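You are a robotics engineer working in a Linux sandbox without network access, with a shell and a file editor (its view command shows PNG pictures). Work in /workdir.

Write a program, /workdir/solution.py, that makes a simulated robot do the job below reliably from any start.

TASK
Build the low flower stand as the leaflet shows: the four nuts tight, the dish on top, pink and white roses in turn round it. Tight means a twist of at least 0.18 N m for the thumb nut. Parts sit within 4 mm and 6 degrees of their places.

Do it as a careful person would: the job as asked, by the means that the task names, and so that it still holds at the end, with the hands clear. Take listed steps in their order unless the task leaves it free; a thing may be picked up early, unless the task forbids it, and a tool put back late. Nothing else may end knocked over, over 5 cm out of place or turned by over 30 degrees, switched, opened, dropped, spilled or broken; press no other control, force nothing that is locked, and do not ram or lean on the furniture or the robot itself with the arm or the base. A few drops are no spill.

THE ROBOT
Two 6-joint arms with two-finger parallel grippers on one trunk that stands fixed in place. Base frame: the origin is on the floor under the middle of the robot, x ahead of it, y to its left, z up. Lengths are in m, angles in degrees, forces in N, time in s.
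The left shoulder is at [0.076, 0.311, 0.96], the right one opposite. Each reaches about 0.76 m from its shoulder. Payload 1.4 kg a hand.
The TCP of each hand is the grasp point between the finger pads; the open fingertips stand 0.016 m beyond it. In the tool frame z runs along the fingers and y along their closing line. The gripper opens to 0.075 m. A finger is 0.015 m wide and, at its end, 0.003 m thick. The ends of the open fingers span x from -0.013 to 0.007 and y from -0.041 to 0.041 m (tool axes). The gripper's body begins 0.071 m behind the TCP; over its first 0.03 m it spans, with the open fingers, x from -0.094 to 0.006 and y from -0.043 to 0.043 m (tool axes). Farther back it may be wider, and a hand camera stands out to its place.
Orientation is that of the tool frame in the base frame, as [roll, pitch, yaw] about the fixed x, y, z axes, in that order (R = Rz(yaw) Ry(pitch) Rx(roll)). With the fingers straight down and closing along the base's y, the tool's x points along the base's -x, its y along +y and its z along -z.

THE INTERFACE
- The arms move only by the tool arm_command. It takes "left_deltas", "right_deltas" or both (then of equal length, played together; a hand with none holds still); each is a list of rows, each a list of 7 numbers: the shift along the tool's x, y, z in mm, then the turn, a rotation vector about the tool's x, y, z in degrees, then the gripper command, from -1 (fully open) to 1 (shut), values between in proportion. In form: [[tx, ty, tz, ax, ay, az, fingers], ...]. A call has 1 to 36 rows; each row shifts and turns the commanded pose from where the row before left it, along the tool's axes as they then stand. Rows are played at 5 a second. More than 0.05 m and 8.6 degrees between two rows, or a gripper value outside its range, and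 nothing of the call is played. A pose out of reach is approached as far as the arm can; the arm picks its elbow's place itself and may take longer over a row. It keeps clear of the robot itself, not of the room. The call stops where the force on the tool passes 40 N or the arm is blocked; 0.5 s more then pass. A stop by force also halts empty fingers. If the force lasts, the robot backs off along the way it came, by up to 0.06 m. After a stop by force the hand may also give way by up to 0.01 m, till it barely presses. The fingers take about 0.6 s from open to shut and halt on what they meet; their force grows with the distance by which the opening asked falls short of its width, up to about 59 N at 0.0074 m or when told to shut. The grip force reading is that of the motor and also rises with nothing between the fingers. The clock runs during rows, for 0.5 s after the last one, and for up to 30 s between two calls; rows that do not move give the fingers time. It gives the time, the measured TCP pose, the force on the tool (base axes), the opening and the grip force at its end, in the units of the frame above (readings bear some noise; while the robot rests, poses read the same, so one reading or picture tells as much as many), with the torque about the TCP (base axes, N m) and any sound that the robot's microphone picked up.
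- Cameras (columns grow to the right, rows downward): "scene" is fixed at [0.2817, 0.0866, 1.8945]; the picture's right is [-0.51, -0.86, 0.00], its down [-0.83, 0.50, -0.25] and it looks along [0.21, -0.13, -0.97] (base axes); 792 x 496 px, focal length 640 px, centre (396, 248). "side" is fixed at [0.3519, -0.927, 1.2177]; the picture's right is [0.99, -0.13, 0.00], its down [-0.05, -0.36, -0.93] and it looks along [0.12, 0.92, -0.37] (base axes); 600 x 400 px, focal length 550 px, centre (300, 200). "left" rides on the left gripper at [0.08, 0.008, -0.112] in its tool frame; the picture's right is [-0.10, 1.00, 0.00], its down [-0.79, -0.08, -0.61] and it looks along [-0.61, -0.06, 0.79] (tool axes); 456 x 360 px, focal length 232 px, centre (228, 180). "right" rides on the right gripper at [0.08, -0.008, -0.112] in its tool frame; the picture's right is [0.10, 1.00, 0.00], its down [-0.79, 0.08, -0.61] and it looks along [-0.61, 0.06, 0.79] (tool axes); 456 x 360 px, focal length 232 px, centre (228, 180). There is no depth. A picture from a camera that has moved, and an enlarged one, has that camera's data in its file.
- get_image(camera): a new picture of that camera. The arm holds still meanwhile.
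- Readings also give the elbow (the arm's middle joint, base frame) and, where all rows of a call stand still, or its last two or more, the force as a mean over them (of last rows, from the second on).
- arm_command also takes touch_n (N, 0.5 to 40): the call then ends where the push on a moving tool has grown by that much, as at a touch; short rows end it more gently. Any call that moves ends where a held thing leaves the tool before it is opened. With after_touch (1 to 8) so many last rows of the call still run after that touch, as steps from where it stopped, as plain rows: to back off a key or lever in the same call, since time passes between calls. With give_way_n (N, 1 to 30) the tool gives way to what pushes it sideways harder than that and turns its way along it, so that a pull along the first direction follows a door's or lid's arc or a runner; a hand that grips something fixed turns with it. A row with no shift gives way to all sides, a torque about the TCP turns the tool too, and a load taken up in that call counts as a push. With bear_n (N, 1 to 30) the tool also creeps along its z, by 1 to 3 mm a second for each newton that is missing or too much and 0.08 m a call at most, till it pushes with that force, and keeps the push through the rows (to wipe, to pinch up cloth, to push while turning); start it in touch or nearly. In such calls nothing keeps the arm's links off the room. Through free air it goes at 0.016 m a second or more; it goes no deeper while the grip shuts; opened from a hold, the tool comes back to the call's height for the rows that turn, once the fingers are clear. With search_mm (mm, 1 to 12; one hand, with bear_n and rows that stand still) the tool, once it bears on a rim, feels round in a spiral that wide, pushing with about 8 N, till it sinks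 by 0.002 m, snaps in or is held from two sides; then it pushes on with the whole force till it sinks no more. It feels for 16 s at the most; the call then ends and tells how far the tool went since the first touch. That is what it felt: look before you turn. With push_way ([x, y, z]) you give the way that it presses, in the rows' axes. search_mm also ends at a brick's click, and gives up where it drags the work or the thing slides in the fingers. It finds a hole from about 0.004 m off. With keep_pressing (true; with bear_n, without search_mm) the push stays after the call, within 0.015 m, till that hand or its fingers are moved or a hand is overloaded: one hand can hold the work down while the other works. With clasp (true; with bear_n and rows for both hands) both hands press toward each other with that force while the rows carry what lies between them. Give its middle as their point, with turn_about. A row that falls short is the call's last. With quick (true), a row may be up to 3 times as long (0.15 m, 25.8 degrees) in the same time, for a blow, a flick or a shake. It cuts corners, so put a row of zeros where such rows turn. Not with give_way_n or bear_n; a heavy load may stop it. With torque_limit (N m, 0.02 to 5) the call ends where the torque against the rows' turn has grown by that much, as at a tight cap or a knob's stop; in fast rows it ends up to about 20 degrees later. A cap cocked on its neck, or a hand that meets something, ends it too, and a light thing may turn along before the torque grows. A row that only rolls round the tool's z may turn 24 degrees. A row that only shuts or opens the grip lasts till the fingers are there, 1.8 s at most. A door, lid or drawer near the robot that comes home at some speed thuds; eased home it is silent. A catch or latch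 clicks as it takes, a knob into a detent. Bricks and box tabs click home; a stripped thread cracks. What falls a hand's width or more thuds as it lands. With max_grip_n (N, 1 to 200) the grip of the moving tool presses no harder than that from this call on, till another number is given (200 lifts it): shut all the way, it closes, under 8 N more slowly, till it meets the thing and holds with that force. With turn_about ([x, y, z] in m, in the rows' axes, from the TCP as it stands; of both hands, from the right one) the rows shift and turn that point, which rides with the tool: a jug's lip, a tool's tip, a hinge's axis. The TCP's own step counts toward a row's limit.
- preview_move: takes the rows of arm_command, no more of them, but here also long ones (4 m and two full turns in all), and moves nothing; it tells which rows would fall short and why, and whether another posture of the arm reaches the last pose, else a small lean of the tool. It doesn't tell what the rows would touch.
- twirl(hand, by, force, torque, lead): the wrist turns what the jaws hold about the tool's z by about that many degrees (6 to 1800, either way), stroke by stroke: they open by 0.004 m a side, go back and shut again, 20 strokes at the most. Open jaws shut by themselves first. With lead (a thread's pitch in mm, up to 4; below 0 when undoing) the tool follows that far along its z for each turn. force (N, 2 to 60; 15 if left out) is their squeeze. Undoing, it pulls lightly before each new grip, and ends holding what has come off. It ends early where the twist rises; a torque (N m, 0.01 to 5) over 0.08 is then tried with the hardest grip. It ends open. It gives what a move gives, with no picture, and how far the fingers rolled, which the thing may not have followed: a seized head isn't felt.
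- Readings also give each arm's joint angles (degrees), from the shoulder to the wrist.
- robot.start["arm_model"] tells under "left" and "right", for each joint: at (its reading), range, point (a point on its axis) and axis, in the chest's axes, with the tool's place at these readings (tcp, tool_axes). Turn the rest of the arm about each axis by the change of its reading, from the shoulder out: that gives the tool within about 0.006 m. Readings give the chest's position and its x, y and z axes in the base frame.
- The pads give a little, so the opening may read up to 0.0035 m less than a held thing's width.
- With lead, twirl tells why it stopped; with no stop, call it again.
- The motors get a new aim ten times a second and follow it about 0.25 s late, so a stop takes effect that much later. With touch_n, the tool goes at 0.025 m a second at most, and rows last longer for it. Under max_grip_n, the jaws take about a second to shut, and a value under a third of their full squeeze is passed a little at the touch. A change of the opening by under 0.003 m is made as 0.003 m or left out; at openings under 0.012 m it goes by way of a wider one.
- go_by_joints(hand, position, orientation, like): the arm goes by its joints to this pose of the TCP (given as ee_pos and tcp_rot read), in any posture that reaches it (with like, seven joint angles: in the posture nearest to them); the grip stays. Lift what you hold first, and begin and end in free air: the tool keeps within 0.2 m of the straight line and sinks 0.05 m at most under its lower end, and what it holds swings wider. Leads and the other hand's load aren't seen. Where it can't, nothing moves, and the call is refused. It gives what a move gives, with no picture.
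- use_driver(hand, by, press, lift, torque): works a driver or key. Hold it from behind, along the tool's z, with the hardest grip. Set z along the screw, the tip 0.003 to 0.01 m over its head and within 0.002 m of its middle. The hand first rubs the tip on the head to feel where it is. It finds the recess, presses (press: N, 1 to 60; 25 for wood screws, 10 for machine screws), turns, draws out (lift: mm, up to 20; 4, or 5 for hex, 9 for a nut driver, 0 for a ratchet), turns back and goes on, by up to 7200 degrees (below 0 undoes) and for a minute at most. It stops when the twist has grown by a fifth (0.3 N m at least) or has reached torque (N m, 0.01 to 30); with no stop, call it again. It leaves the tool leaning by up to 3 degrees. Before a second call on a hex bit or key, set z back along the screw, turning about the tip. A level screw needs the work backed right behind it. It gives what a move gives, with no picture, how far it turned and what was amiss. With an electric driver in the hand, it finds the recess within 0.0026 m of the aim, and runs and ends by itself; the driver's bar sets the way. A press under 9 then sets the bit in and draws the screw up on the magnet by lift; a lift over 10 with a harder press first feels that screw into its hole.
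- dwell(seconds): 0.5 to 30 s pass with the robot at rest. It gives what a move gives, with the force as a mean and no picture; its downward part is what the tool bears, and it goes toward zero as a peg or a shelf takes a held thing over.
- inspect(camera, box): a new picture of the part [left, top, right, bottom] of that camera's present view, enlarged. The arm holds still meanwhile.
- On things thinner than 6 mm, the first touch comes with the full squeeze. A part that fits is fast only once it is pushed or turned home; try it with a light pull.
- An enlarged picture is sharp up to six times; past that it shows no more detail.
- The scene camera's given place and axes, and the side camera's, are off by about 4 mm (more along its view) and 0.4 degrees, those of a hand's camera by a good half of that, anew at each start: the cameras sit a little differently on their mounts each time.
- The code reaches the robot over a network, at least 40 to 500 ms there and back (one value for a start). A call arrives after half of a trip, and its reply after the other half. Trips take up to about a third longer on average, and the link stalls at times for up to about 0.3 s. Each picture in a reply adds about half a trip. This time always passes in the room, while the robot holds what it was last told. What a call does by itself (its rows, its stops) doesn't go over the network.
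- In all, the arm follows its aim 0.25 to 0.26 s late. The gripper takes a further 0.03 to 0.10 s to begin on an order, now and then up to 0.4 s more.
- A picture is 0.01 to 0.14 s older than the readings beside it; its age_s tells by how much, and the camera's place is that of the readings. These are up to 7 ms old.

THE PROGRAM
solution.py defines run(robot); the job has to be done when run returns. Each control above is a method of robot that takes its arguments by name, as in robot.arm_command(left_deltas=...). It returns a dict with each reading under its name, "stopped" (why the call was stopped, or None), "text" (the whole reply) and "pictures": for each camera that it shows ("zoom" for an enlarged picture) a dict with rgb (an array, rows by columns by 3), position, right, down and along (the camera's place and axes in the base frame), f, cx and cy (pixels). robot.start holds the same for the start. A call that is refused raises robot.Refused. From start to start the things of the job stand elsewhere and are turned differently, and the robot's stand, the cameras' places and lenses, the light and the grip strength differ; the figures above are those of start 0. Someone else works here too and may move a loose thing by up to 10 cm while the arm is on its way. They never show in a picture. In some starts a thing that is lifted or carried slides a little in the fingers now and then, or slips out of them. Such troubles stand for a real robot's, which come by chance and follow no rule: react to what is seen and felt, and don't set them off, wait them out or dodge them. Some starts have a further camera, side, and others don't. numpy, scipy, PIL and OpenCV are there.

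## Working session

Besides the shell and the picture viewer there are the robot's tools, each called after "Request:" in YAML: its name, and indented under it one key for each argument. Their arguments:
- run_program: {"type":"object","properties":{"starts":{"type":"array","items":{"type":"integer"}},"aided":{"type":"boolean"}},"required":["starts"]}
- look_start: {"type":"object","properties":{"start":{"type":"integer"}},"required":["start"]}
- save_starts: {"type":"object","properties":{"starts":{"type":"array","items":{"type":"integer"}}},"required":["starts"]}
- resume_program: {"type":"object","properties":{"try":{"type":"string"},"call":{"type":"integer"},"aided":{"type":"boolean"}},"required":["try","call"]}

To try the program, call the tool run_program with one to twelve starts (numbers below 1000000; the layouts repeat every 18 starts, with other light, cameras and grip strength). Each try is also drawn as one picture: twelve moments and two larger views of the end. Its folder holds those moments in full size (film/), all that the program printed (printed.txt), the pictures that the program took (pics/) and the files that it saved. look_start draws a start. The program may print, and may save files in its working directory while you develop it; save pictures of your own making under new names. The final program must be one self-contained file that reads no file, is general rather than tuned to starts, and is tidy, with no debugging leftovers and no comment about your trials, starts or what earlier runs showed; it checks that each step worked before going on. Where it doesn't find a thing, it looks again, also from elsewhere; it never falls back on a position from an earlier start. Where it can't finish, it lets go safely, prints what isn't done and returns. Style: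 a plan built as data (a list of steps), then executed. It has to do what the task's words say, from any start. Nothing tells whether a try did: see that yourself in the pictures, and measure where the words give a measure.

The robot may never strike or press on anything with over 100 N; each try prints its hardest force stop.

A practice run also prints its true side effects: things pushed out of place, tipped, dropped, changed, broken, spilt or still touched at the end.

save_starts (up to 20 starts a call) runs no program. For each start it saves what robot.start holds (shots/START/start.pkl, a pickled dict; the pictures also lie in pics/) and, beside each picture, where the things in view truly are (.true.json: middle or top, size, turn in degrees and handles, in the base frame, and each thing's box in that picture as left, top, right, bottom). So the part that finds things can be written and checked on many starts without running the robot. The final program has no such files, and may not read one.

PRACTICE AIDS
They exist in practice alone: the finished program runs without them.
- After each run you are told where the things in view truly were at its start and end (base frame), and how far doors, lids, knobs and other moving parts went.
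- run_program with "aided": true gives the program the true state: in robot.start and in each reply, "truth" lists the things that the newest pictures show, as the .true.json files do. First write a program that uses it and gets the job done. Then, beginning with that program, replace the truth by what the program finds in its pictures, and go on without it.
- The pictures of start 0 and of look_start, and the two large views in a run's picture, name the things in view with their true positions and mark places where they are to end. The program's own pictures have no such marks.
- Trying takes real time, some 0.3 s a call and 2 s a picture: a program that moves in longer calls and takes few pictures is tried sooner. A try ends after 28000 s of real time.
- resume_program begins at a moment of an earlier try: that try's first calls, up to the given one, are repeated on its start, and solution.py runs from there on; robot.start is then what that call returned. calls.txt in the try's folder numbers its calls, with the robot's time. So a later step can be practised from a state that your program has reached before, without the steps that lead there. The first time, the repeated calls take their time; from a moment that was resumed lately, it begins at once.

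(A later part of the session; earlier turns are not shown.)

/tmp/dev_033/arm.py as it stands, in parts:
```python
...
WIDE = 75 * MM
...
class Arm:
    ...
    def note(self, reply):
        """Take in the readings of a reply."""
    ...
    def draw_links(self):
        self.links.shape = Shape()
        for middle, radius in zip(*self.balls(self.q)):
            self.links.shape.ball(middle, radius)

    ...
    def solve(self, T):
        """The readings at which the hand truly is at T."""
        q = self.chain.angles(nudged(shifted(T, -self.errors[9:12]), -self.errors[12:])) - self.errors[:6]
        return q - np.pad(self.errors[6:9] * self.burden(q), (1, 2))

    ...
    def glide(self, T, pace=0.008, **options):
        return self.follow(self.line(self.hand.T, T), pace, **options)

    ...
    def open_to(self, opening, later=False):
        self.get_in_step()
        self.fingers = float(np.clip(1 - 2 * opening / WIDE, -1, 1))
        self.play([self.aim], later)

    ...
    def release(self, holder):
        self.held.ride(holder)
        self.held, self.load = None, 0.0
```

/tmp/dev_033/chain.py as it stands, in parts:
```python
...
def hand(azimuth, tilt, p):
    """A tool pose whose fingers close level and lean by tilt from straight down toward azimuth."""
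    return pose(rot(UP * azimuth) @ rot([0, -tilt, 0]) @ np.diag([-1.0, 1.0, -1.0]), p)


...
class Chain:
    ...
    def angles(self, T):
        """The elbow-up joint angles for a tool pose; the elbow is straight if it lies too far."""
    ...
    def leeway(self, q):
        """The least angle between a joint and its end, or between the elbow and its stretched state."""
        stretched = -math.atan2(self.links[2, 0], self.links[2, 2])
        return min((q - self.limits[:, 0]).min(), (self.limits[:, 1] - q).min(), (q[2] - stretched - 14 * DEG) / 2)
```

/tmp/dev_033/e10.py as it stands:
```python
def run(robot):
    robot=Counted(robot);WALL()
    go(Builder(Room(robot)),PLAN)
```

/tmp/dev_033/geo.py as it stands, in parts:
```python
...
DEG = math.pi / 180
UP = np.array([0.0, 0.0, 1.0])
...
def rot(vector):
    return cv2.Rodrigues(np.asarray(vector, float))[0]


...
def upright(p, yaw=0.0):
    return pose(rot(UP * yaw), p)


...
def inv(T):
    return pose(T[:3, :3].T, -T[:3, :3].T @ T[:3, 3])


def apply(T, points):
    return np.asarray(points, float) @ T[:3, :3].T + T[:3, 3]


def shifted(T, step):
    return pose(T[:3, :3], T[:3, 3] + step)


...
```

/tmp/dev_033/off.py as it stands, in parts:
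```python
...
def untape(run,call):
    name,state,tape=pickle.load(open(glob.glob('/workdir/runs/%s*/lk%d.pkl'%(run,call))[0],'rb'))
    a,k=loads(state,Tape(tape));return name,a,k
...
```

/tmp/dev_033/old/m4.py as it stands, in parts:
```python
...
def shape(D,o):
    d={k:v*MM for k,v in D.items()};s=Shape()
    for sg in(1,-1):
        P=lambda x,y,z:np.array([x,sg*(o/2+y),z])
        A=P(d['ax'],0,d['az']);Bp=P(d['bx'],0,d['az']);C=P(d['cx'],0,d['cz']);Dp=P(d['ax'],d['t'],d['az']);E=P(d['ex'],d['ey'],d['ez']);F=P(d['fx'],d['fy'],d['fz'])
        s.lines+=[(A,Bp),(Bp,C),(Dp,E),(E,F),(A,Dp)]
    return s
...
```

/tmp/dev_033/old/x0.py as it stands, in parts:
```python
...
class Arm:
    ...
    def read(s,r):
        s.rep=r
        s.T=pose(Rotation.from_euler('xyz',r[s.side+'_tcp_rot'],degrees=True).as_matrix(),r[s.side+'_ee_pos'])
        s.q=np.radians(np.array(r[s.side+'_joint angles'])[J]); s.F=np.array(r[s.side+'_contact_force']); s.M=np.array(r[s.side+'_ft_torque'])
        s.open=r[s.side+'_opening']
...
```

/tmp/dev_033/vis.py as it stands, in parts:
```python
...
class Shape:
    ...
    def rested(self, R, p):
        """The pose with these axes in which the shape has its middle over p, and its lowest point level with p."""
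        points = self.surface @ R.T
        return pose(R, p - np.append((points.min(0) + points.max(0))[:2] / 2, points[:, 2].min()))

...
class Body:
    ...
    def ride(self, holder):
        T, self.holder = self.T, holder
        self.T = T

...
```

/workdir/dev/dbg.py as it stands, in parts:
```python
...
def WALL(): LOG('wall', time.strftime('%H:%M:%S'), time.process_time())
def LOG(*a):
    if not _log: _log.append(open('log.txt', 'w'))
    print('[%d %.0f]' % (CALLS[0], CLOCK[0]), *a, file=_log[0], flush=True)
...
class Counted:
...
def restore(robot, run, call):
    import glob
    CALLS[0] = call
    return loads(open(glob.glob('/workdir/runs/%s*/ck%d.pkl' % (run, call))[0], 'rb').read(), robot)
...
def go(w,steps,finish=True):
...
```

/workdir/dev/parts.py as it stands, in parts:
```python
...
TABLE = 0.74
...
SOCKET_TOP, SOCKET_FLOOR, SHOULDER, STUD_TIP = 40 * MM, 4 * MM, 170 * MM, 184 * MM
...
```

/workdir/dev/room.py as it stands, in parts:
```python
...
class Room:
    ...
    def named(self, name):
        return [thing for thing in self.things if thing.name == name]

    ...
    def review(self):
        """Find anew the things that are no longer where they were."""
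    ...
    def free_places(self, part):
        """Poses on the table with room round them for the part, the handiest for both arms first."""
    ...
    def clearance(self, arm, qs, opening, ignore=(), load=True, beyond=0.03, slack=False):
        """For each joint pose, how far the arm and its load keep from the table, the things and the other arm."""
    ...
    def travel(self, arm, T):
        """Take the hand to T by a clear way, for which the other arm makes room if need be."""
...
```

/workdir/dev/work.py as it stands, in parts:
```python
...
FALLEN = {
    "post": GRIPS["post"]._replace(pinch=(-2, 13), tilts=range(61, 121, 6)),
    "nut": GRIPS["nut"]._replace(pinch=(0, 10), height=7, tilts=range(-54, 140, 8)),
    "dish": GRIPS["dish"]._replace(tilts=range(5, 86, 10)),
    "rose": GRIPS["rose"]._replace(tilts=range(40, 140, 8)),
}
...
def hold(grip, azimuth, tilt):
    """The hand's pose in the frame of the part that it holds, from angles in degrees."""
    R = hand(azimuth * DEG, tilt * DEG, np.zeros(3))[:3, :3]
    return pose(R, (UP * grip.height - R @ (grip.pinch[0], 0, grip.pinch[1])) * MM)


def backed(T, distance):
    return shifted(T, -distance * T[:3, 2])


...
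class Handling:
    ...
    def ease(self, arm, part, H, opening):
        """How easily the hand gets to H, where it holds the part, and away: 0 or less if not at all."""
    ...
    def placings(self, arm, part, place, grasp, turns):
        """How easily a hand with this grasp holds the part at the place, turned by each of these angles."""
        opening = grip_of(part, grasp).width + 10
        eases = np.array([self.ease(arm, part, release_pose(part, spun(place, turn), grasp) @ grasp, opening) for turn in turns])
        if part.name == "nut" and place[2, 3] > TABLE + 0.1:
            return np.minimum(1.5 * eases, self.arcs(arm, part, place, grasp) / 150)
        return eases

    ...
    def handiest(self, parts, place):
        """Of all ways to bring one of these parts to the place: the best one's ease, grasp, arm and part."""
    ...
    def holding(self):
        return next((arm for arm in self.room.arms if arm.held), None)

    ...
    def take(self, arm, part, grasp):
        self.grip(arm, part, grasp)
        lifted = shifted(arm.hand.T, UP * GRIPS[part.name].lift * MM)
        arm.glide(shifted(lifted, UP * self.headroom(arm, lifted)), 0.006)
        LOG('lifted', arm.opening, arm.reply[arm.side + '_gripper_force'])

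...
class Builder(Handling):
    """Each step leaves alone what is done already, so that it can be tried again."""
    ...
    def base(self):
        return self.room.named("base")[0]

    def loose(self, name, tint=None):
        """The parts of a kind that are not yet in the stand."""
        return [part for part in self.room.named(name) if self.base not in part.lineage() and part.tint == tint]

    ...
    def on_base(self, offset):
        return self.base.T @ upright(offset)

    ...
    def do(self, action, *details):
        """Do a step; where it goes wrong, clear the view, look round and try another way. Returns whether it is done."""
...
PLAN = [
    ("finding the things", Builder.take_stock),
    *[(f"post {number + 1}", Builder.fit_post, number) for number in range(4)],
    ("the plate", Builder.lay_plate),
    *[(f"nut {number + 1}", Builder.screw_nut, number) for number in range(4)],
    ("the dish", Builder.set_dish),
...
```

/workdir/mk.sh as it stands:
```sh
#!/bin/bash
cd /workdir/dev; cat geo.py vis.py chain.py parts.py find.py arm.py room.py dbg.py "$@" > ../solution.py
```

```bash
cd /workdir; grep -v 'lock\|  stand\|peak\|  settle\|  hold\|identify\|route\| look ' runs/037_start60/log.txt | cut -c1-150 | head -90
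```

```text
[0 0] wall 16:34:34 0.502049539
[712 0] CHECKPOINT the dish
[716 1560]   closer base 164 321 [-0.24  0.36  0.   -0.   -0.   -0.1 ]
[721 1560] SEARCH dish scene [0.   0.47 0.39 0.15 0.1 ] (array([0.51, 0.06, 0.74]), 0)
[722 1560] SEARCH dish scene [0.   0.96] (array([0.54, 0.  , 0.92]), 0)
[724 1560] FIND AGAIN base [-0.12  0.36  0.   -0.01 -0.01  0.04] 457 620
[724 1560] fetch dish left 1.09 [0.54 0.   0.92] 50
[734 1604] settle miss [-0.69 -0.1   1.85 -0.18 -0.01 -0.04] [ 0.03 -0.17 -0.12 -0.03  0.1  -0.02]
[735 1606] shut 0.0394 27.5 [-1.01 -0.41  1.86 -0.12 -0.04 -0.06]
[736 1608] lifted 0.0394 26.6
[738 1610] watch 0.12 1.24
[747 1626] hover [ 0.62 -0.99  1.21 -0.24 -0.12  0.05] [ 0.03 -0.23 -0.1   0.06  0.03 -0.  ]
[748 1633] sunk [ 0.06  1.1  -0.91  0.04  0.32 -0.13]
[751 1634] sits dish [0.27 0.49 0.75 0.07 0.24 0.03]
[755 1640] left dish 381 480
[755 1640] sits dish [ 0.23  0.27  0.73  0.    0.22 -0.04]
[755 1640] DONE the dish 1640
[755 1640] CHECKPOINT end
[755 1640] wall 16:36:23 33.124666481
[767 1672] settle miss [ 1.21  0.28  1.92  0.13 -0.53 -0.26] [0. 0. 0. 0. 0. 0.]
[768 1673] shut 0.0397 25.7 [ 1.02  0.24  1.57  0.18 -0.25 -0.13]
[769 1675] lifted 0.0397 25.7
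[771 1680] DROP (0.64, -0.22, 0.93)
[772 1681]   !! arm_command None {'heard': 'thud'}
[772 1681] CHECKPOINT the dish
[777 1688] SEARCH dish scene [0.   0.98] (array([ 0.64, -0.22,  0.74]), 0)
[777 1688] fetch dish right 1.08 [ 0.64 -0.22  0.74] 50
[784 1707] settle miss [-0.29  0.65 -0.18 -0.08 -0.16  0.01] [0. 0. 0. 0. 0. 0.]
[785 1708] shut 0.0387 27.1 [-0.49  0.45 -0.24 -0.13 -0.19 -0.06]
[786 1711] lifted 0.0387 27.3
[788 1717] watch 0.11 1.25
[795 1728] hover [-0.29  0.66  0.62  0.1  -0.11  0.  ] [0. 0. 0. 0. 0. 0.]
[796 1735] sunk [-0.79 -0.17 -1.47 -0.1   0.2  -0.3 ]
[799 1736] sits dish [-0.26  0.71  0.32  0.05 -0.14 -0.36]
[803 1741] left dish 351 478
[803 1741] sits dish [-0.15  0.58  0.23  0.05  0.04 -0.36]
[803 1741] DONE the dish 60
[803 1741] CHECKPOINT end
[803 1741] wall 16:38:11 51.67151692
[815 1774] settle miss [ 0.47 -0.39  1.23  0.33 -0.35 -0.05] [0. 0. 0. 0. 0. 0.]
[816 1775] shut 0.0384 26.8 [-0.12 -1.53  0.41  0.27  0.09 -0.11]
[817 1777] lifted 0.0384 26.4
[819 1782] DROP (0.62, -0.24, 0.86)
[820 1783]   !! arm_command None {'heard': 'thud'}
[820 1783] CHECKPOINT the dish
[825 1790] SEARCH dish scene [0.   0.98] (array([ 0.62, -0.24,  0.74]), 0)
[825 1790] fetch dish right 1.08 [ 0.62 -0.24  0.74] 50
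[833 1812] settle miss [ 0.14 -0.01  2.14  0.02 -0.2   0.04] [-0.01 -0.14  0.04  0.    0.02 -0.02]
[834 1813] shut 0.0387 20.8 [-0.16  1.22  1.75  0.03 -0.09  0.11]
[835 1815] lifted 0.0387 26.6
[837 1822] watch 0.12 1.25
[844 1833] hover [ 0.87  0.    0.59  0.28 -0.16 -0.16] [-0.01 -0.14  0.04  0.    0.02 -0.02]
[845 1840] sunk [-1.41 -0.58 -1.11 -0.22  0.3  -0.48]
[848 1842] sits dish [-0.56  0.67  0.3  -0.12 -0.03 -0.3 ]
[852 1847] left dish 363 479
[852 1847] sits dish [-0.15  0.31  0.19  0.    0.02 -0.16]
[852 1847] DONE the dish 64
[852 1847] CHECKPOINT end
[852 1847] wall 16:40:04 71.123095549
[864 1879] settle miss [ 1.2   0.69  1.26  0.19 -0.09  0.03] [-0.01 -0.14  0.04  0.    0.02 -0.02]
[865 1880] shut 0.0387 28.4 [ 1.48  0.72  0.78  0.19 -0.09  0.03]
[866 1883] lifted 0.0387 28.7
[866 1883] stub trouble the right arm does not reach there
[866 1883] CHECKPOINT the dish
[869 1885] watch 0.11 1.24
[873 1892] SWUNG dish [0.51 0.7  0.5 ] [-1.96  2.1  -0.26  0.27 -0.    0.04]
[875 1892] SWUNG dish [0.52 0.68 0.53] [-2.11  1.96 -0.11  0.05  0.1  -1.21]
[875 1892] TROUBLE the dish is not seen in the fingers 
[882 1907] watch 0.1 1.24
[888 1915] TROUBLE the dish is not seen in the fingers 
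[895 1929] watch 0.11 1.24
[901 1936] TROUBLE the dish is not seen in the fingers 
[906 1948] RELAY dish [ 0.59 -0.17  0.74] 0
[910 1958] sunk [-2.02 -0.53 -0.71 -0.09  0.38 -0.16]
[918 1970] SEARCH dish scene [0.   0.98] (array([ 0.59, -0.17,  0.74]), 0)
[918 1970] fetch dish right 1.03 [ 0.59 -0.17  0.74] 50
[927 1996] settle miss [ 0.57  1.07  2.44  0.09 -0.24  0.11] [ 0.06 -0.21 -0.17  0.01  0.02  0.01]
[928 1997] shut 0.0387 21.6 [ 0.28 -0.48  2.14  0.14 -0.08 -0.03]
[929 1999] lifted 0.0387 27.1
[931 2005] watch 0.11 1.25
[939 2019] hover [ 0.8  -1.39 -1.44  0.09 -0.05 -0.02] [ 0.04 -0.25  0.02 -0.12  0.02 -0.01]
[944 2030] hover [ 0.32 -0.51 -1.08  0.    0.16 -0.15] [-0.15 -0.2   0.15 -0.33  0.06  0.01]
[945 2036] sunk [ 9.4   6.5  18.11  1.72 -2.79  0.4 ]
[948 2038] SWUNG dish [0.42 0.69 0.59] [ 4.34  1.56 -2.98  1.8  -3.64 -0.11]
[948 2038] sits dish [-0.57  0.31  1.54  0.5  -1.72 -0.42]
[952 2044] left dish 355 480
[952 2044] sits dish [-0.07  0.17  0.19  0.06 -0.03 -0.25]
[952 2044] DONE the dish 161
[952 2044] CHECKPOINT end
[952 2044] wall 16:43:57 106.153339874
```

```bash
cd /workdir; cat > dev/e15.py <<'EOF'
def run(robot):
    robot=Counted(robot);WALL()
    w=restore(robot,'033_start60',695);room=w.room;CALLS[0]=712
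    room.earlier=room.earlier.astype(np.float32)
    for a in room.arms: a.note(robot.start); a.aim,a.in_step=a.q,False; a.fingers=1-2*a.opening/WIDE; a.draw_links()
    dish=room.named('dish')[0];dish.lost=True;dish.T=upright((.56,-.03,.96))
    for p,lean in [((.60,-.2,.745),45),((.6,-.3,.8),75),((.6,-.25,.88),60)]:
        if time.process_time()>900: break
        try:
            room.review();dish.ride(None)
            e,g,arm,_=w.handiest([dish],upright((.64,-.22,TABLE)));w.take(arm,dish,g)
            opts=[]
            for turn in range(0,360,15):
                T=dish.shape.rested(rot(UP*turn*DEG)@rot(g[:3,1]*lean*DEG),np.array(p))
                q=arm.solve(T@g);opts.append((min(arm.chain.leeway(q),.2)+room.clearance(arm,[q],arm.opening,load=False)[0]*5,turn,T))
            T=max(opts,key=lambda o:o[0])[2]
            room.travel(arm,shifted(T,UP*.02)@inv(dish.seat));arm.glide(T@inv(dish.seat));LOG('DROP',p)
            arm.release(None);arm.open_to(.07);arm.glide(backed(arm.hand.T,.05),.03);dish.lost=True
        except Trouble as t: LOG('stub trouble',t)
        go(w,PLAN[10:11],False)
        if not dish.holder or dish.holder.name!='plate': break
    w.do(Builder.clear_away);WALL()
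EOF
./mk.sh work.py e15.py
```

```text
(no output)
```

Request:
resume_program:
  try: "033_start60"
  call: 712

```text
start 60: the program ran to its end; ended at 1931 s after 167 calls; force stops 0; side effects: none; picture: runs/038_start60/film.png
truly, at the start (base frame, m): gilt post middle [0.545, 0.179, 0.84], turned -82.0 degrees; gilt post middle [0.491, 0.172, 0.84], turned -82.0 degrees; gilt post middle [0.438, 0.164, 0.84], turned -82.0 degrees; gilt post middle [0.384, 0.157, 0.84], turned -82.0 degrees; gilt top plate middle [0.709, 0.259, 0.751], turned -86.0 degrees; flower dish middle [0.662, -0.231, 0.792], turned -94.0 degrees; pink silk rose middle [0.443, -0.151, 0.776], turned -74.0 degrees; white silk rose middle [0.385, -0.168, 0.776], turned -74.0 degrees; pink silk rose middle [0.459, -0.209, 0.776], turned -74.0 degrees; white silk rose middle [0.401, -0.225, 0.776], turned -74.0 degrees; pink silk rose middle [0.475, -0.267, 0.776], turned -74.0 degrees; white silk rose middle [0.418, -0.283, 0.776], turned -74.0 degrees; pink silk rose middle [0.492, -0.324, 0.776], turned -74.0 degrees; white silk rose middle [0.434, -0.341, 0.776], turned -74.0 degrees; thumb nut middle [0.426, 0.308, 0.751], turned -68.0 degrees; thumb nut middle [0.532, 0.375, 0.751], turned -59.0 degrees
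truly, at the end (base frame, m): gilt post middle [0.474, -0.066, 0.836], turned -93.0 degrees; gilt post middle [0.474, 0.066, 0.836], turned -91.0 degrees; gilt post middle [0.605, -0.065, 0.836], turned -90.0 degrees; gilt post middle [0.606, 0.066, 0.836], turned -2.0 degrees; gilt top plate middle [0.54, 0.0, 0.925], turned -90.0 degrees; flower dish middle [0.539, 0.0, 0.969], turned 45.0 degrees; pink silk rose middle [0.443, -0.151, 0.776], turned -74.0 degrees; white silk rose middle [0.385, -0.168, 0.776], turned -74.0 degrees; pink silk rose middle [0.459, -0.209, 0.776], turned -74.0 degrees; white silk rose middle [0.401, -0.225, 0.776], turned -74.0 degrees; pink silk rose middle [0.475, -0.267, 0.776], turned -74.0 degrees; white silk rose middle [0.418, -0.283, 0.776], turned -74.0 degrees; pink silk rose middle [0.492, -0.324, 0.776], turned -74.0 degrees; white silk rose middle [0.434, -0.341, 0.776], turned -74.0 degrees; thumb nut middle [0.475, 0.066, 0.928], turned -37.0 degrees; thumb nut middle [0.474, -0.066, 0.928], turned -78.0 degrees
```

```bash
cd /workdir; grep -v 'lock\|  stand\|peak\|  settle\|  hold\|identify\|route\| look \|CHECKP\|watch' runs/038_start60/log.txt | cut -c1-150 | head -90
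```

```text
[0 0] wall 16:46:24 0.63990121
[720 1560] SEARCH dish scene [0.   0.38 0.31 0.13 0.09] (array([0.5 , 0.03, 0.76]), 36)
[721 1560] SEARCH dish scene [0.  0.9] (array([0.54, 0.  , 0.92]), 14)
[728 1598] settle miss [-0.07  0.93  1.56  0.14 -0.49  0.1 ] [0. 0. 0. 0. 0. 0.]
[729 1599] shut 0.039 25.9 [ 0.52  0.79  1.16  0.18 -0.38  0.16]
[730 1602] lifted 0.039 26.1
[730 1602] stub trouble the right arm does not reach there
[731 1602] RELAY dish [ 0.59 -0.17  0.74] 0
[735 1622] sunk [-0.89 -1.71  0.24 -0.01  0.07  0.23]
[743 1634] SEARCH dish scene [0.   0.98] (array([ 0.59, -0.17,  0.74]), 0)
[743 1634] fetch dish right 1.08 [ 0.59 -0.17  0.74] 50
[750 1653] settle miss [ 0.74  0.62  1.68 -0.07 -0.25 -0.09] [0. 0. 0. 0. 0. 0.]
[751 1654] shut 0.0387 20.1 [ 0.24  1.18  0.79 -0.13 -0.17 -0.08]
[752 1657] lifted 0.0387 26.3
[761 1673] hover [-0.35  0.47  0.13  0.22 -0.27 -0.12] [0. 0. 0. 0. 0. 0.]
[762 1679] sunk [-1.32 -0.21 -1.05 -0.14  0.26 -0.3 ]
[765 1681] sits dish [-0.56  0.63  0.35  0.02 -0.   -0.45]
[769 1686] left dish 369 485
[769 1686] sits dish [-0.22  0.26  0.28  0.04  0.07 -0.27]
[769 1686] DONE the dish 84
[769 1686] wall 16:49:23 50.322252554
[781 1717] settle miss [-0.33 -1.07  1.11  0.19 -0.25 -0.06] [0. 0. 0. 0. 0. 0.]
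[782 1718] shut 0.0387 21.1 [-0.4  -0.72  0.31  0.36 -0.02  0.04]
[783 1720] lifted 0.0387 20.3
[787 1733] DROP (0.6, -0.3, 0.8)
[794 1743] SEARCH dish scene [0.   0.98] (array([ 0.62, -0.28,  0.74]), 0)
[794 1743] fetch dish right 1.08 [ 0.62 -0.28  0.74] 50
[801 1762] settle miss [ 0.56  0.34  0.07 -0.05 -0.01 -0.06] [0. 0. 0. 0. 0. 0.]
[802 1763] shut 0.0384 27.3 [ 0.37  1.04  0.26 -0.04  0.16 -0.01]
[803 1765] lifted 0.0384 28.2
[812 1782] hover [-0.24 -0.3   1.02  0.21 -0.06 -0.05] [0. 0. 0. 0. 0. 0.]
[813 1788] sunk [-0.88  0.12 -1.01 -0.16  0.33 -0.4 ]
[816 1790] sits dish [-0.24  0.92  0.33 -0.04  0.03 -0.32]
[820 1795] left dish 359 483
[820 1795] sits dish [-0.07  0.85  0.29  0.01  0.03 -0.3 ]
[820 1795] DONE the dish 59
[820 1795] wall 16:51:29 69.15667543
[832 1826] settle miss [-0.83 -0.92 -1.68 -0.09  0.24 -0.06] [0. 0. 0. 0. 0. 0.]
[833 1827] shut 0.0384 26.4 [-2.27  0.32 -3.1   0.02  0.54  0.16]
[834 1830]   !! arm_command stopped in row 8 (right hand): the held thing left the tool; the commanded pose is now the measured one {}
[834 1830] stub trouble the dish has slipped out of the fingers
[842 1839] SEARCH dish scene [0.   0.29 0.41 0.12 0.12] (array([0.51, 0.03, 0.76]), 36)
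[843 1839] SEARCH dish scene [0.   0.94] (array([0.54, 0.  , 0.92]), 0)
[843 1839] fetch dish left 1.09 [0.54 0.   0.92] 50
[853 1884] settle miss [-0.77  0.01  0.91 -0.15 -0.   -0.04] [ 0.02 -0.45  0.34 -0.17  0.03 -0.02]
[854 1885] shut 0.0387 19.0 [-0.7   0.1   0.92 -0.08 -0.03  0.14]
[855 1887] lifted 0.0384 26.3
[864 1900] hover [ 0.35 -0.43  2.1  -0.07 -0.01  0.18] [ 0.02 -0.45  0.34 -0.17  0.03 -0.02]
[865 1906] sunk [-1.75  0.17  0.41  0.22 -0.05  0.04]
[868 1907] sits dish [-0.3   0.98  0.92  0.2  -0.1   0.13]
[872 1913] left dish 383 484
[872 1913] sits dish [-0.41  0.47  0.91  0.12  0.17 -0.21]
[872 1913] DONE the dish 82
[872 1913] wall 16:53:35 103.653742337
[879 1931] wall 16:53:45 103.903363945
```

```bash
cd /workdir; export OMP_NUM_THREADS=1; ./mk.sh work.py e10.py; cat /tmp/t3.py; grep -v 'lock\|  stand\|  settle' runs/033_start62/log.txt | sed -n '/^\[23[4-9] \|^\[24[0-9] /p' | cut -c1-150; cat > /tmp/v6.py <<'EOF'
exec(open('/workdir/dev/off.py').read())
os.makedirs('/tmp/o3',exist_ok=True);os.chdir('/tmp/o3')
name,a,k=untape('033_start62',234);room=a[0];w=Builder(room);arm=w.holding();post=arm.held
print(arm.side,inv(post.seat).round(3))
for T in room.free_places(post)[:100:8]:
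    g=inv(post.seat);print(T[:2,3],w.placings(arm,post,T,g,np.arange(0,360,90)).round(2),w.placings(arm,post,T,g,np.arange(0,360,15)).max().round(2))
EOF
python /tmp/v6.py
```

```text
exec(open('/workdir/dev/off.py').read())
blind();checkpoint=lambda *a:0
os.makedirs('/tmp/o%s'%sys.argv[1],exist_ok=True);os.chdir('/tmp/o%s'%sys.argv[1])
for s in map(int,sys.argv[1:]):
    w,f=layout(s);LOG('START',s);t0=time.time()
    w.room.park_both();go(w,PLAN[1:]);print(s,round(f.t),round(time.time()-t0),flush=True)
print(''.join(l for l in open('log.txt') if 'FAIL' in l or 'TROU' in l or 'RELAY' in l or 'START' in l or 'Error' in l))
[234 467] look [('post', [(64, 12), (58, 38)], array([ 0.2 , -0.29, -0.01, -1.54, -0.23, -0.07]))]
[234 467] TROUBLE the post is not seen in the fingers 
[238 478] route right 0 0 [30. 30.]
[245 487] TROUBLE no arm can bring a post to its place 
left [[-0.49  0.03  0.87  0.01]
 [-0.01  1.   -0.04 -0.  ]
 [-0.87 -0.02 -0.49  0.07]
 [ 0.    0.    0.    1.  ]]
[ 0.41 -0.5 ] [-1. -1. -1. -1.] -1.0
[ 0.52 -0.5 ] [-1. -1. -1. -1.] -1.0
[ 0.63 -0.43] [-1. -1. -1. -1.] -1.0
[ 0.41 -0.64] [-1. -1. -1. -1.] -1.0
[ 0.66 -0.46] [-1. -1. -1. -1.] -1.0
[ 0.66 -0.5 ] [-1. -1. -1. -1.] -1.0
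[ 0.34 -0.75] [-1. -1. -1. -1.] -1.0
[ 0.81 -0.35] [-1. -1. -1. -1.] -1.0
[ 0.84 -0.35] [-1. -1. -1. -1.] -1.0
[0.88 0.33] [-1. -1. -1. -1.] -1.0
[0.88 0.4 ] [-1. -1. -1. -1.] -1.0
[0.91 0.37] [-1. -1. -1. -1.] -1.0
[0.84 0.55] [-1. -1. -1. -1.] -1.0
```

```bash
cd /workdir; export OMP_NUM_THREADS=1; (timeout 560 python /tmp/t3.py 0 5 14 16 9 > /tmp/t3a.txt 2>&1 &); cat > /tmp/v7.py <<'EOF'
exec(open('/workdir/dev/off.py').read())
os.makedirs('/tmp/o3',exist_ok=True);os.chdir('/tmp/o3');rng=np.random.default_rng(1)
for run,c in (('033_start59',125),('033_start60',72),('033_start60',117),('033_start60',28)):
    w=restore(None,run,c);room=w.room;w.whim=0
    n=sum(p.holder is w.base for p in room.named('post'));place=w.on_base(w.sockets[n]+UP*SOCKET_FLOOR)
    post=w.loose('post')[0];post.ride(None);res=[]
    while len(res)<14:
        p=w.base.p+np.array([rng.uniform(-.15,.2),rng.uniform(-.15,.35),0]);p[2]=TABLE
        post.T=post.shape.rested(rot(UP*rng.uniform(0,6.3))@rot((0,90*DEG,0)),p)
        pts=apply(post.T,post.shape.surface)
        if min(t.shape.clearance(apply(inv(t.T),pts),.02).min() for t in room.things if t is not post)<.002: continue
        e,g,arm,_=w.handiest([post],place);r='direct'
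        if e<=0:
            r='nograsp' if g is None else 'stuck'
            if g is not None:
                for T in room.free_places(post)[:100:2]:
                    if w.handiest([post],T)[0]>0: r='relay';break
        res.append(r)
    print(run,c,n,collections.Counter(res),flush=True)
EOF
timeout 560 python /tmp/v7.py; cat /tmp/t3a.txt
```

```text
033_start59 125 1 Counter({'nograsp': 9, 'relay': 4, 'direct': 1})
033_start60 72 1 Counter({'nograsp': 10, 'relay': 3, 'direct': 1})
033_start60 117 2 Counter({'nograsp': 9, 'relay': 3, 'direct': 2})
033_start60 28 0 Counter({'nograsp': 11, 'relay': 2, 'direct': 1})
```

```bash
cd /workdir; ls runs | tr '\n' ' '; echo; for r in 029_start45 029_start46; do echo $r; grep -v 'lock\|  stand\|  settle\|peak\|identify' runs/$r/log.txt | grep -B8 -A14 -m1 'slipped' | cut -c1-160; cat runs/$r/printed.txt | sort | uniq -c; done; grep -c SLID runs/03[03]*/log.txt | tr '\n' ' '; grep -h SLID runs/0{28,29,30,33}*/log.txt | awk '{print $4}' | tr '\n' ' '; cat /tmp/t3a.txt
```

```text
002_start3 003_start3 004_start0 005_start0 006_start0 007_start0 008_start0 009_start4 010_start1 011_start0 012_start3 013_start0 014_start0 015_start0 016_start0 017_start0 017_start2 017_start5 018_start6 018_start7 018_start8 019_start6 019_start7 020_start0 020_start14 020_start16 020_start9 021_start0 021_start14 021_start16 021_start9 022_start0 023_start0 024_start0 025_start0 026_start22 026_start23 026_start24 026_start25 026_start26 026_start27 026_start29 026_start30 026_start31 026_start32 026_start33 026_start34 027_start0 027_start14 028_start16 028_start23 028_start24 028_start25 028_start35 028_start36 028_start37 028_start38 028_start39 028_start40 029_start41 029_start42 029_start43 029_start44 029_start45 029_start46 029_start47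 029_start48 029_start49 029_start50 029_start51 029_start52 030_start41 030_start42 030_start43 030_start44 030_start45 030_start46 030_start47 030_start48 030_start49 030_start50 030_start51 030_start52 031_start43 032_start43 033_start53 033_start54 033_start55 033_start56 033_start57 033_start58 033_start59 033_start60 033_start61 033_start62 033_start63 033_start64 034_start59 035_start60 036_start60 037_start60 038_start60 
029_start45
[170 230] route left 0 0 [30.   27.14]
[172 237] look [('post', [(132, 123)], array([ 0.39,  1.8 ,  1.48,  1.5 ,  0.3 , -0.23]))]
[174 240] look [('post', [(117, 117)], array([-0.59,  0.31,  0.55,  0.75, -0.53,  0.26]))]
[175 241] settle miss [ 0.76  1.25  0.29 -0.07  0.09  0.3 ] [0. 0. 0. 0. 0. 0.]
[176 243] shut 0.0107 53.2 [ 0.65  1.96  0.18 -0.07  0.09  0.5 ]
[177 248] lifted 0.0107 52.3
[178 249] route left 0.23 0.04 [30.   15.95]
[179 254]   !! arm_command stopped in row 20 (left hand): the held thing left the tool; the commanded pose is now the measured one {'heard': 'thud'}
[179 254] TROUBLE the post has slipped out of the fingers 
[182 257] route left 0 0 [24.68 30.  ]
[186 264]   closer nut 26 57
[187 264]   closer nut 48 56
[188 264]   closer nut 40 58
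[189 264]   closer nut 19 51
[191 264] SEARCH post scene [0.75] (array([0.57, 0.42, 0.75]), 90)
[192 264]   closer nut 24 57
[198 264] SEARCH nut scene [0.22 0.23 0.19 0.28 0.27 0.26] (array([0.66, 0.27, 0.75]), 92)
[198 264] MISSING nut False
[199 264]   closer nut 19 51
[205 264] SEARCH nut scene [0.2  0.24 0.25 0.31 0.28 0.26] (array([0.65, 0.24, 0.75]), 91)
[205 264] MISSING nut False
[205 264] fetch post left -0.45 [0.57 0.42 0.75] 115
[205 264] relay grasp left 0.11 115
      1 FAILED post 1
      1 Trouble: the post has slipped out of the fingers
      3 Trouble: the post is not seen in the fingers
      1 Trouble: the post is not where it was
      1 Trouble: the post lies badly in the fingers
029_start46
[336 560] look [('post', [(83, 62), (103, 21)], array([ 3.47, -1.82, -2.08, -0.29,  3.24,  0.26]))]
[337 560]   slid? 25 103 [-2.47  0.58  0.33 -0.4  -1.88  0.14]
[337 560]   slid? 35 100 [ 1.74 -0.56 -2.83  0.77  2.34  0.17]
[337 560]   slid? 71 99 [ 21.71  -3.95   9.33  18.69 -16.96  -8.89]
[337 560] SLID [ 21.71  -3.95   9.33  18.69 -16.96  -8.89]
[339 560] look [('post', [(75, 9), (85, 59)], array([-0.05,  1.71,  0.22, -1.  ,  1.48, -3.05]))]
[339 560] TROUBLE the post is not seen in the fingers 
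[341 570]   !! arm_command stopped in row 9 (left hand): the held thing left the tool; the commanded pose is now the measured one {}
[341 570] TROUBLE the post has slipped out of the fingers 
[343 571] route left 0 0.04 [14.45 30.  ]
[346 580] route right 0 0 [30. 30.]
[349 588]   closer nut 59 68
[350 588]   closer nut 55 69
[351 588]   closer nut 23 70
[352 588]   closer nut 56 68
[356 588] SEARCH post scene [0.73 0.19 0.35] (array([0.6 , 0.07, 0.78]), 0)
[357 588]   closer nut 42 70
[357 588] fetch post left 1.0 [0.6  0.07 0.78] 61
[359 594] route left 0.04 0.04 [30.   24.53]
[361 602] look [('post', [(153, 135)], array([-2.4 , -0.57,  0.8 , -0.49, -0.29, -1.42]))]
[363 605] look [('post', [(122, 116)], array([-0.01, -0.07,  0.07,  0.1 ,  0.67, -0.36]))]
[364 608] settle miss [-0.   -1.04  2.76 -0.27 -0.11 -0.07] [0. 0. 0. 0. 0. 0.]
[365 609] shut 0.0113 49.9 [ 0.19 -0.24  2.12 -0.28 -0.1  -0.1 ]
      1 FAILED post 2
      1 Trouble: the post does not go into its socket
      1 Trouble: the post has slipped out of the fingers
      6 Trouble: the post is not seen in the fingers
      1 Trouble: the stand is not where it was
runs/030_start41/log.txt:0 runs/030_start42/log.txt:0 runs/030_start43/log.txt:1 runs/030_start44/log.txt:0 runs/030_start45/log.txt:1 runs/030_start46/log.txt:2 runs/030_start47/log.txt:1 runs/030_start48/log.txt:0 runs/030_start49/log.txt:0 runs/030_start50/log.txt:0 runs/030_start51/log.txt:0 runs/030_start52/log.txt:1 runs/033_start53/log.txt:1 runs/033_start54/log.txt:1 runs/033_start55/log.txt:0 runs/033_start56/log.txt:2 runs/033_start57/log.txt:1 runs/033_start58/log.txt:0 runs/033_start59/log.txt:2 runs/033_start60/log.txt:1 runs/033_start61/log.txt:1 runs/033_start62/log.txt:3 runs/033_start63/log.txt:0 runs/033_start64/log.txt:0 [ [ [ [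 [ [ [ [ [ [ [ [ [ [ [ [14.86 [ [ [-0.36 [ [ [ [ [ [ [ [ [ [ [ [ [ [ [ [ [-0.29 [ [ [ [ [ [-0.62 [ [ [ [ [-0.14 [ [ [ [ [ [ [ [ [ [ [ [ [ [ [ [-19.75 0.0 0.015 -0.0035 0.026000000000000002 0.0135 0.002 0.002 0.002 0.0025 0.0025 0.0015 0.0105 0.0015 0.014 0.002 0.009000000000000001 0.009000000000000001 0.0085 
```

```bash
cd /workdir; export OMP_NUM_THREADS=1; cat /tmp/t3a.txt; cat > /tmp/v8.py <<'EOF'
exec(open('/workdir/dev/off.py').read())
os.makedirs('/tmp/o3',exist_ok=True);os.chdir('/tmp/o3');rng=np.random.default_rng(1)
tot=collections.Counter();N=0
for run,c in (('033_start59',125),('033_start60',72),('033_start60',117),('033_start60',28)):
    w=restore(None,run,c);room=w.room;w.whim=0
    post=w.loose('post')[0];post.ride(None);k=0
    while k<12:
        p=w.base.p+np.array([rng.uniform(-.15,.2),rng.uniform(-.15,.45),0]);p[2]=TABLE
        post.T=post.shape.rested(rot(UP*rng.uniform(0,6.3))@rot((0,90*DEG,0)),p)
        pts=apply(post.T,post.shape.surface)
        if min(t.shape.clearance(apply(inv(t.T),pts),.02).min() for t in room.things if t is not post)<.002: continue
        k+=1;N+=1
        def ok(tilts,heights,op=30): return any(w.ease(a,post,post.T@hold(FALLEN['post']._replace(height=h),az,t),op)>0 for a in room.arms for h in heights for t in tilts for az in (0,90,180,270))
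        def reach(tilts): return any(a.chain.leeway(a.chain.angles(post.T@hold(FALLEN['post'],az,t)))>.05 and (post.T@hold(FALLEN['post'],az,t))[2,2]<-.5 for a in room.arms for t in tilts for az in (0,90,180,270))
        A=range(61,121,6);B=range(61,141,6);F=[-t for t in range(43,127,6)]
        for n,v in dict(reach=reach(A),reachB=reach(B),reachBF=reach([*B,*F]),now=ok(A,[82]),wide=ok(B,[82]),heights=ok(B,[82,50,115,150,20]),flip=ok([*B,*F],[82]),both=ok([*B,*F],[82,50,115,150,20])).items(): tot[n]+=bool(v)
print(N,tot)
EOF
timeout 560 python /tmp/v8.py; cat /tmp/t3a.txt; sed -n 1,79p dev/chain.py | grep -n 'limits\|def ' 
```

```text
48 Counter({'reachBF': 35, 'both': 31, 'reachB': 29, 'flip': 29, 'heights': 26, 'wide': 24, 'reach': 23, 'now': 21})
0 2079 89
8:def hand(azimuth, tilt, p):
13:def turned(axis, angle):
25:    def __init__(self, model, chest):
35:        self.limits = np.sort((np.array(model["range"])[JOINTS] * DEG - STRAIGHT[:, None]) * self.signs[:, None])
42:    def frames(self, q):
51:    def tool(self, q):
55:    def jacobian(self, q, point=None):
59:    def angles(self, T):
74:    def leeway(self, q):
77:        return min((q - self.limits[:, 0]).min(), (self.limits[:, 1] - q).min(), (q[2] - stretched - 14 * DEG) / 2)
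```

```bash
cd /workdir; cat /tmp/t3a.txt | tail -30; wc -l dev/*.py | tail -30; cat mk.sh; cat /tmp/t3.py
```

```text
0 2079 89
   215 dev/arm.py
    79 dev/chain.py
    94 dev/dbg.py
    58 dev/dims.py
    13 dev/e1.py
     3 dev/e10.py
    20 dev/e11.py
    37 dev/e12.py
     8 dev/e13.py
    13 dev/e14.py
    22 dev/e15.py
    40 dev/e2.py
    31 dev/e3.py
    33 dev/e4.py
     9 dev/e5.py
    44 dev/e6.py
    29 dev/e7.py
    32 dev/e8.py
     6 dev/e9.py
    75 dev/find.py
    91 dev/geo.py
    73 dev/off.py
   101 dev/parts.py
   515 dev/room.py
   350 dev/vis.py
   686 dev/work.py
   233 dev/work_old.py
  2910 total
#!/bin/bash
cd /workdir/dev; cat geo.py vis.py chain.py parts.py find.py arm.py room.py dbg.py "$@" > ../solution.py
exec(open('/workdir/dev/off.py').read())
blind();checkpoint=lambda *a:0
os.makedirs('/tmp/o%s'%sys.argv[1],exist_ok=True);os.chdir('/tmp/o%s'%sys.argv[1])
for s in map(int,sys.argv[1:]):
    w,f=layout(s);LOG('START',s);t0=time.time()
    w.room.park_both();go(w,PLAN[1:]);print(s,round(f.t),round(time.time()-t0),flush=True)
print(''.join(l for l in open('log.txt') if 'FAIL' in l or 'TROU' in l or 'RELAY' in l or 'START' in l or 'Error' in l))
```

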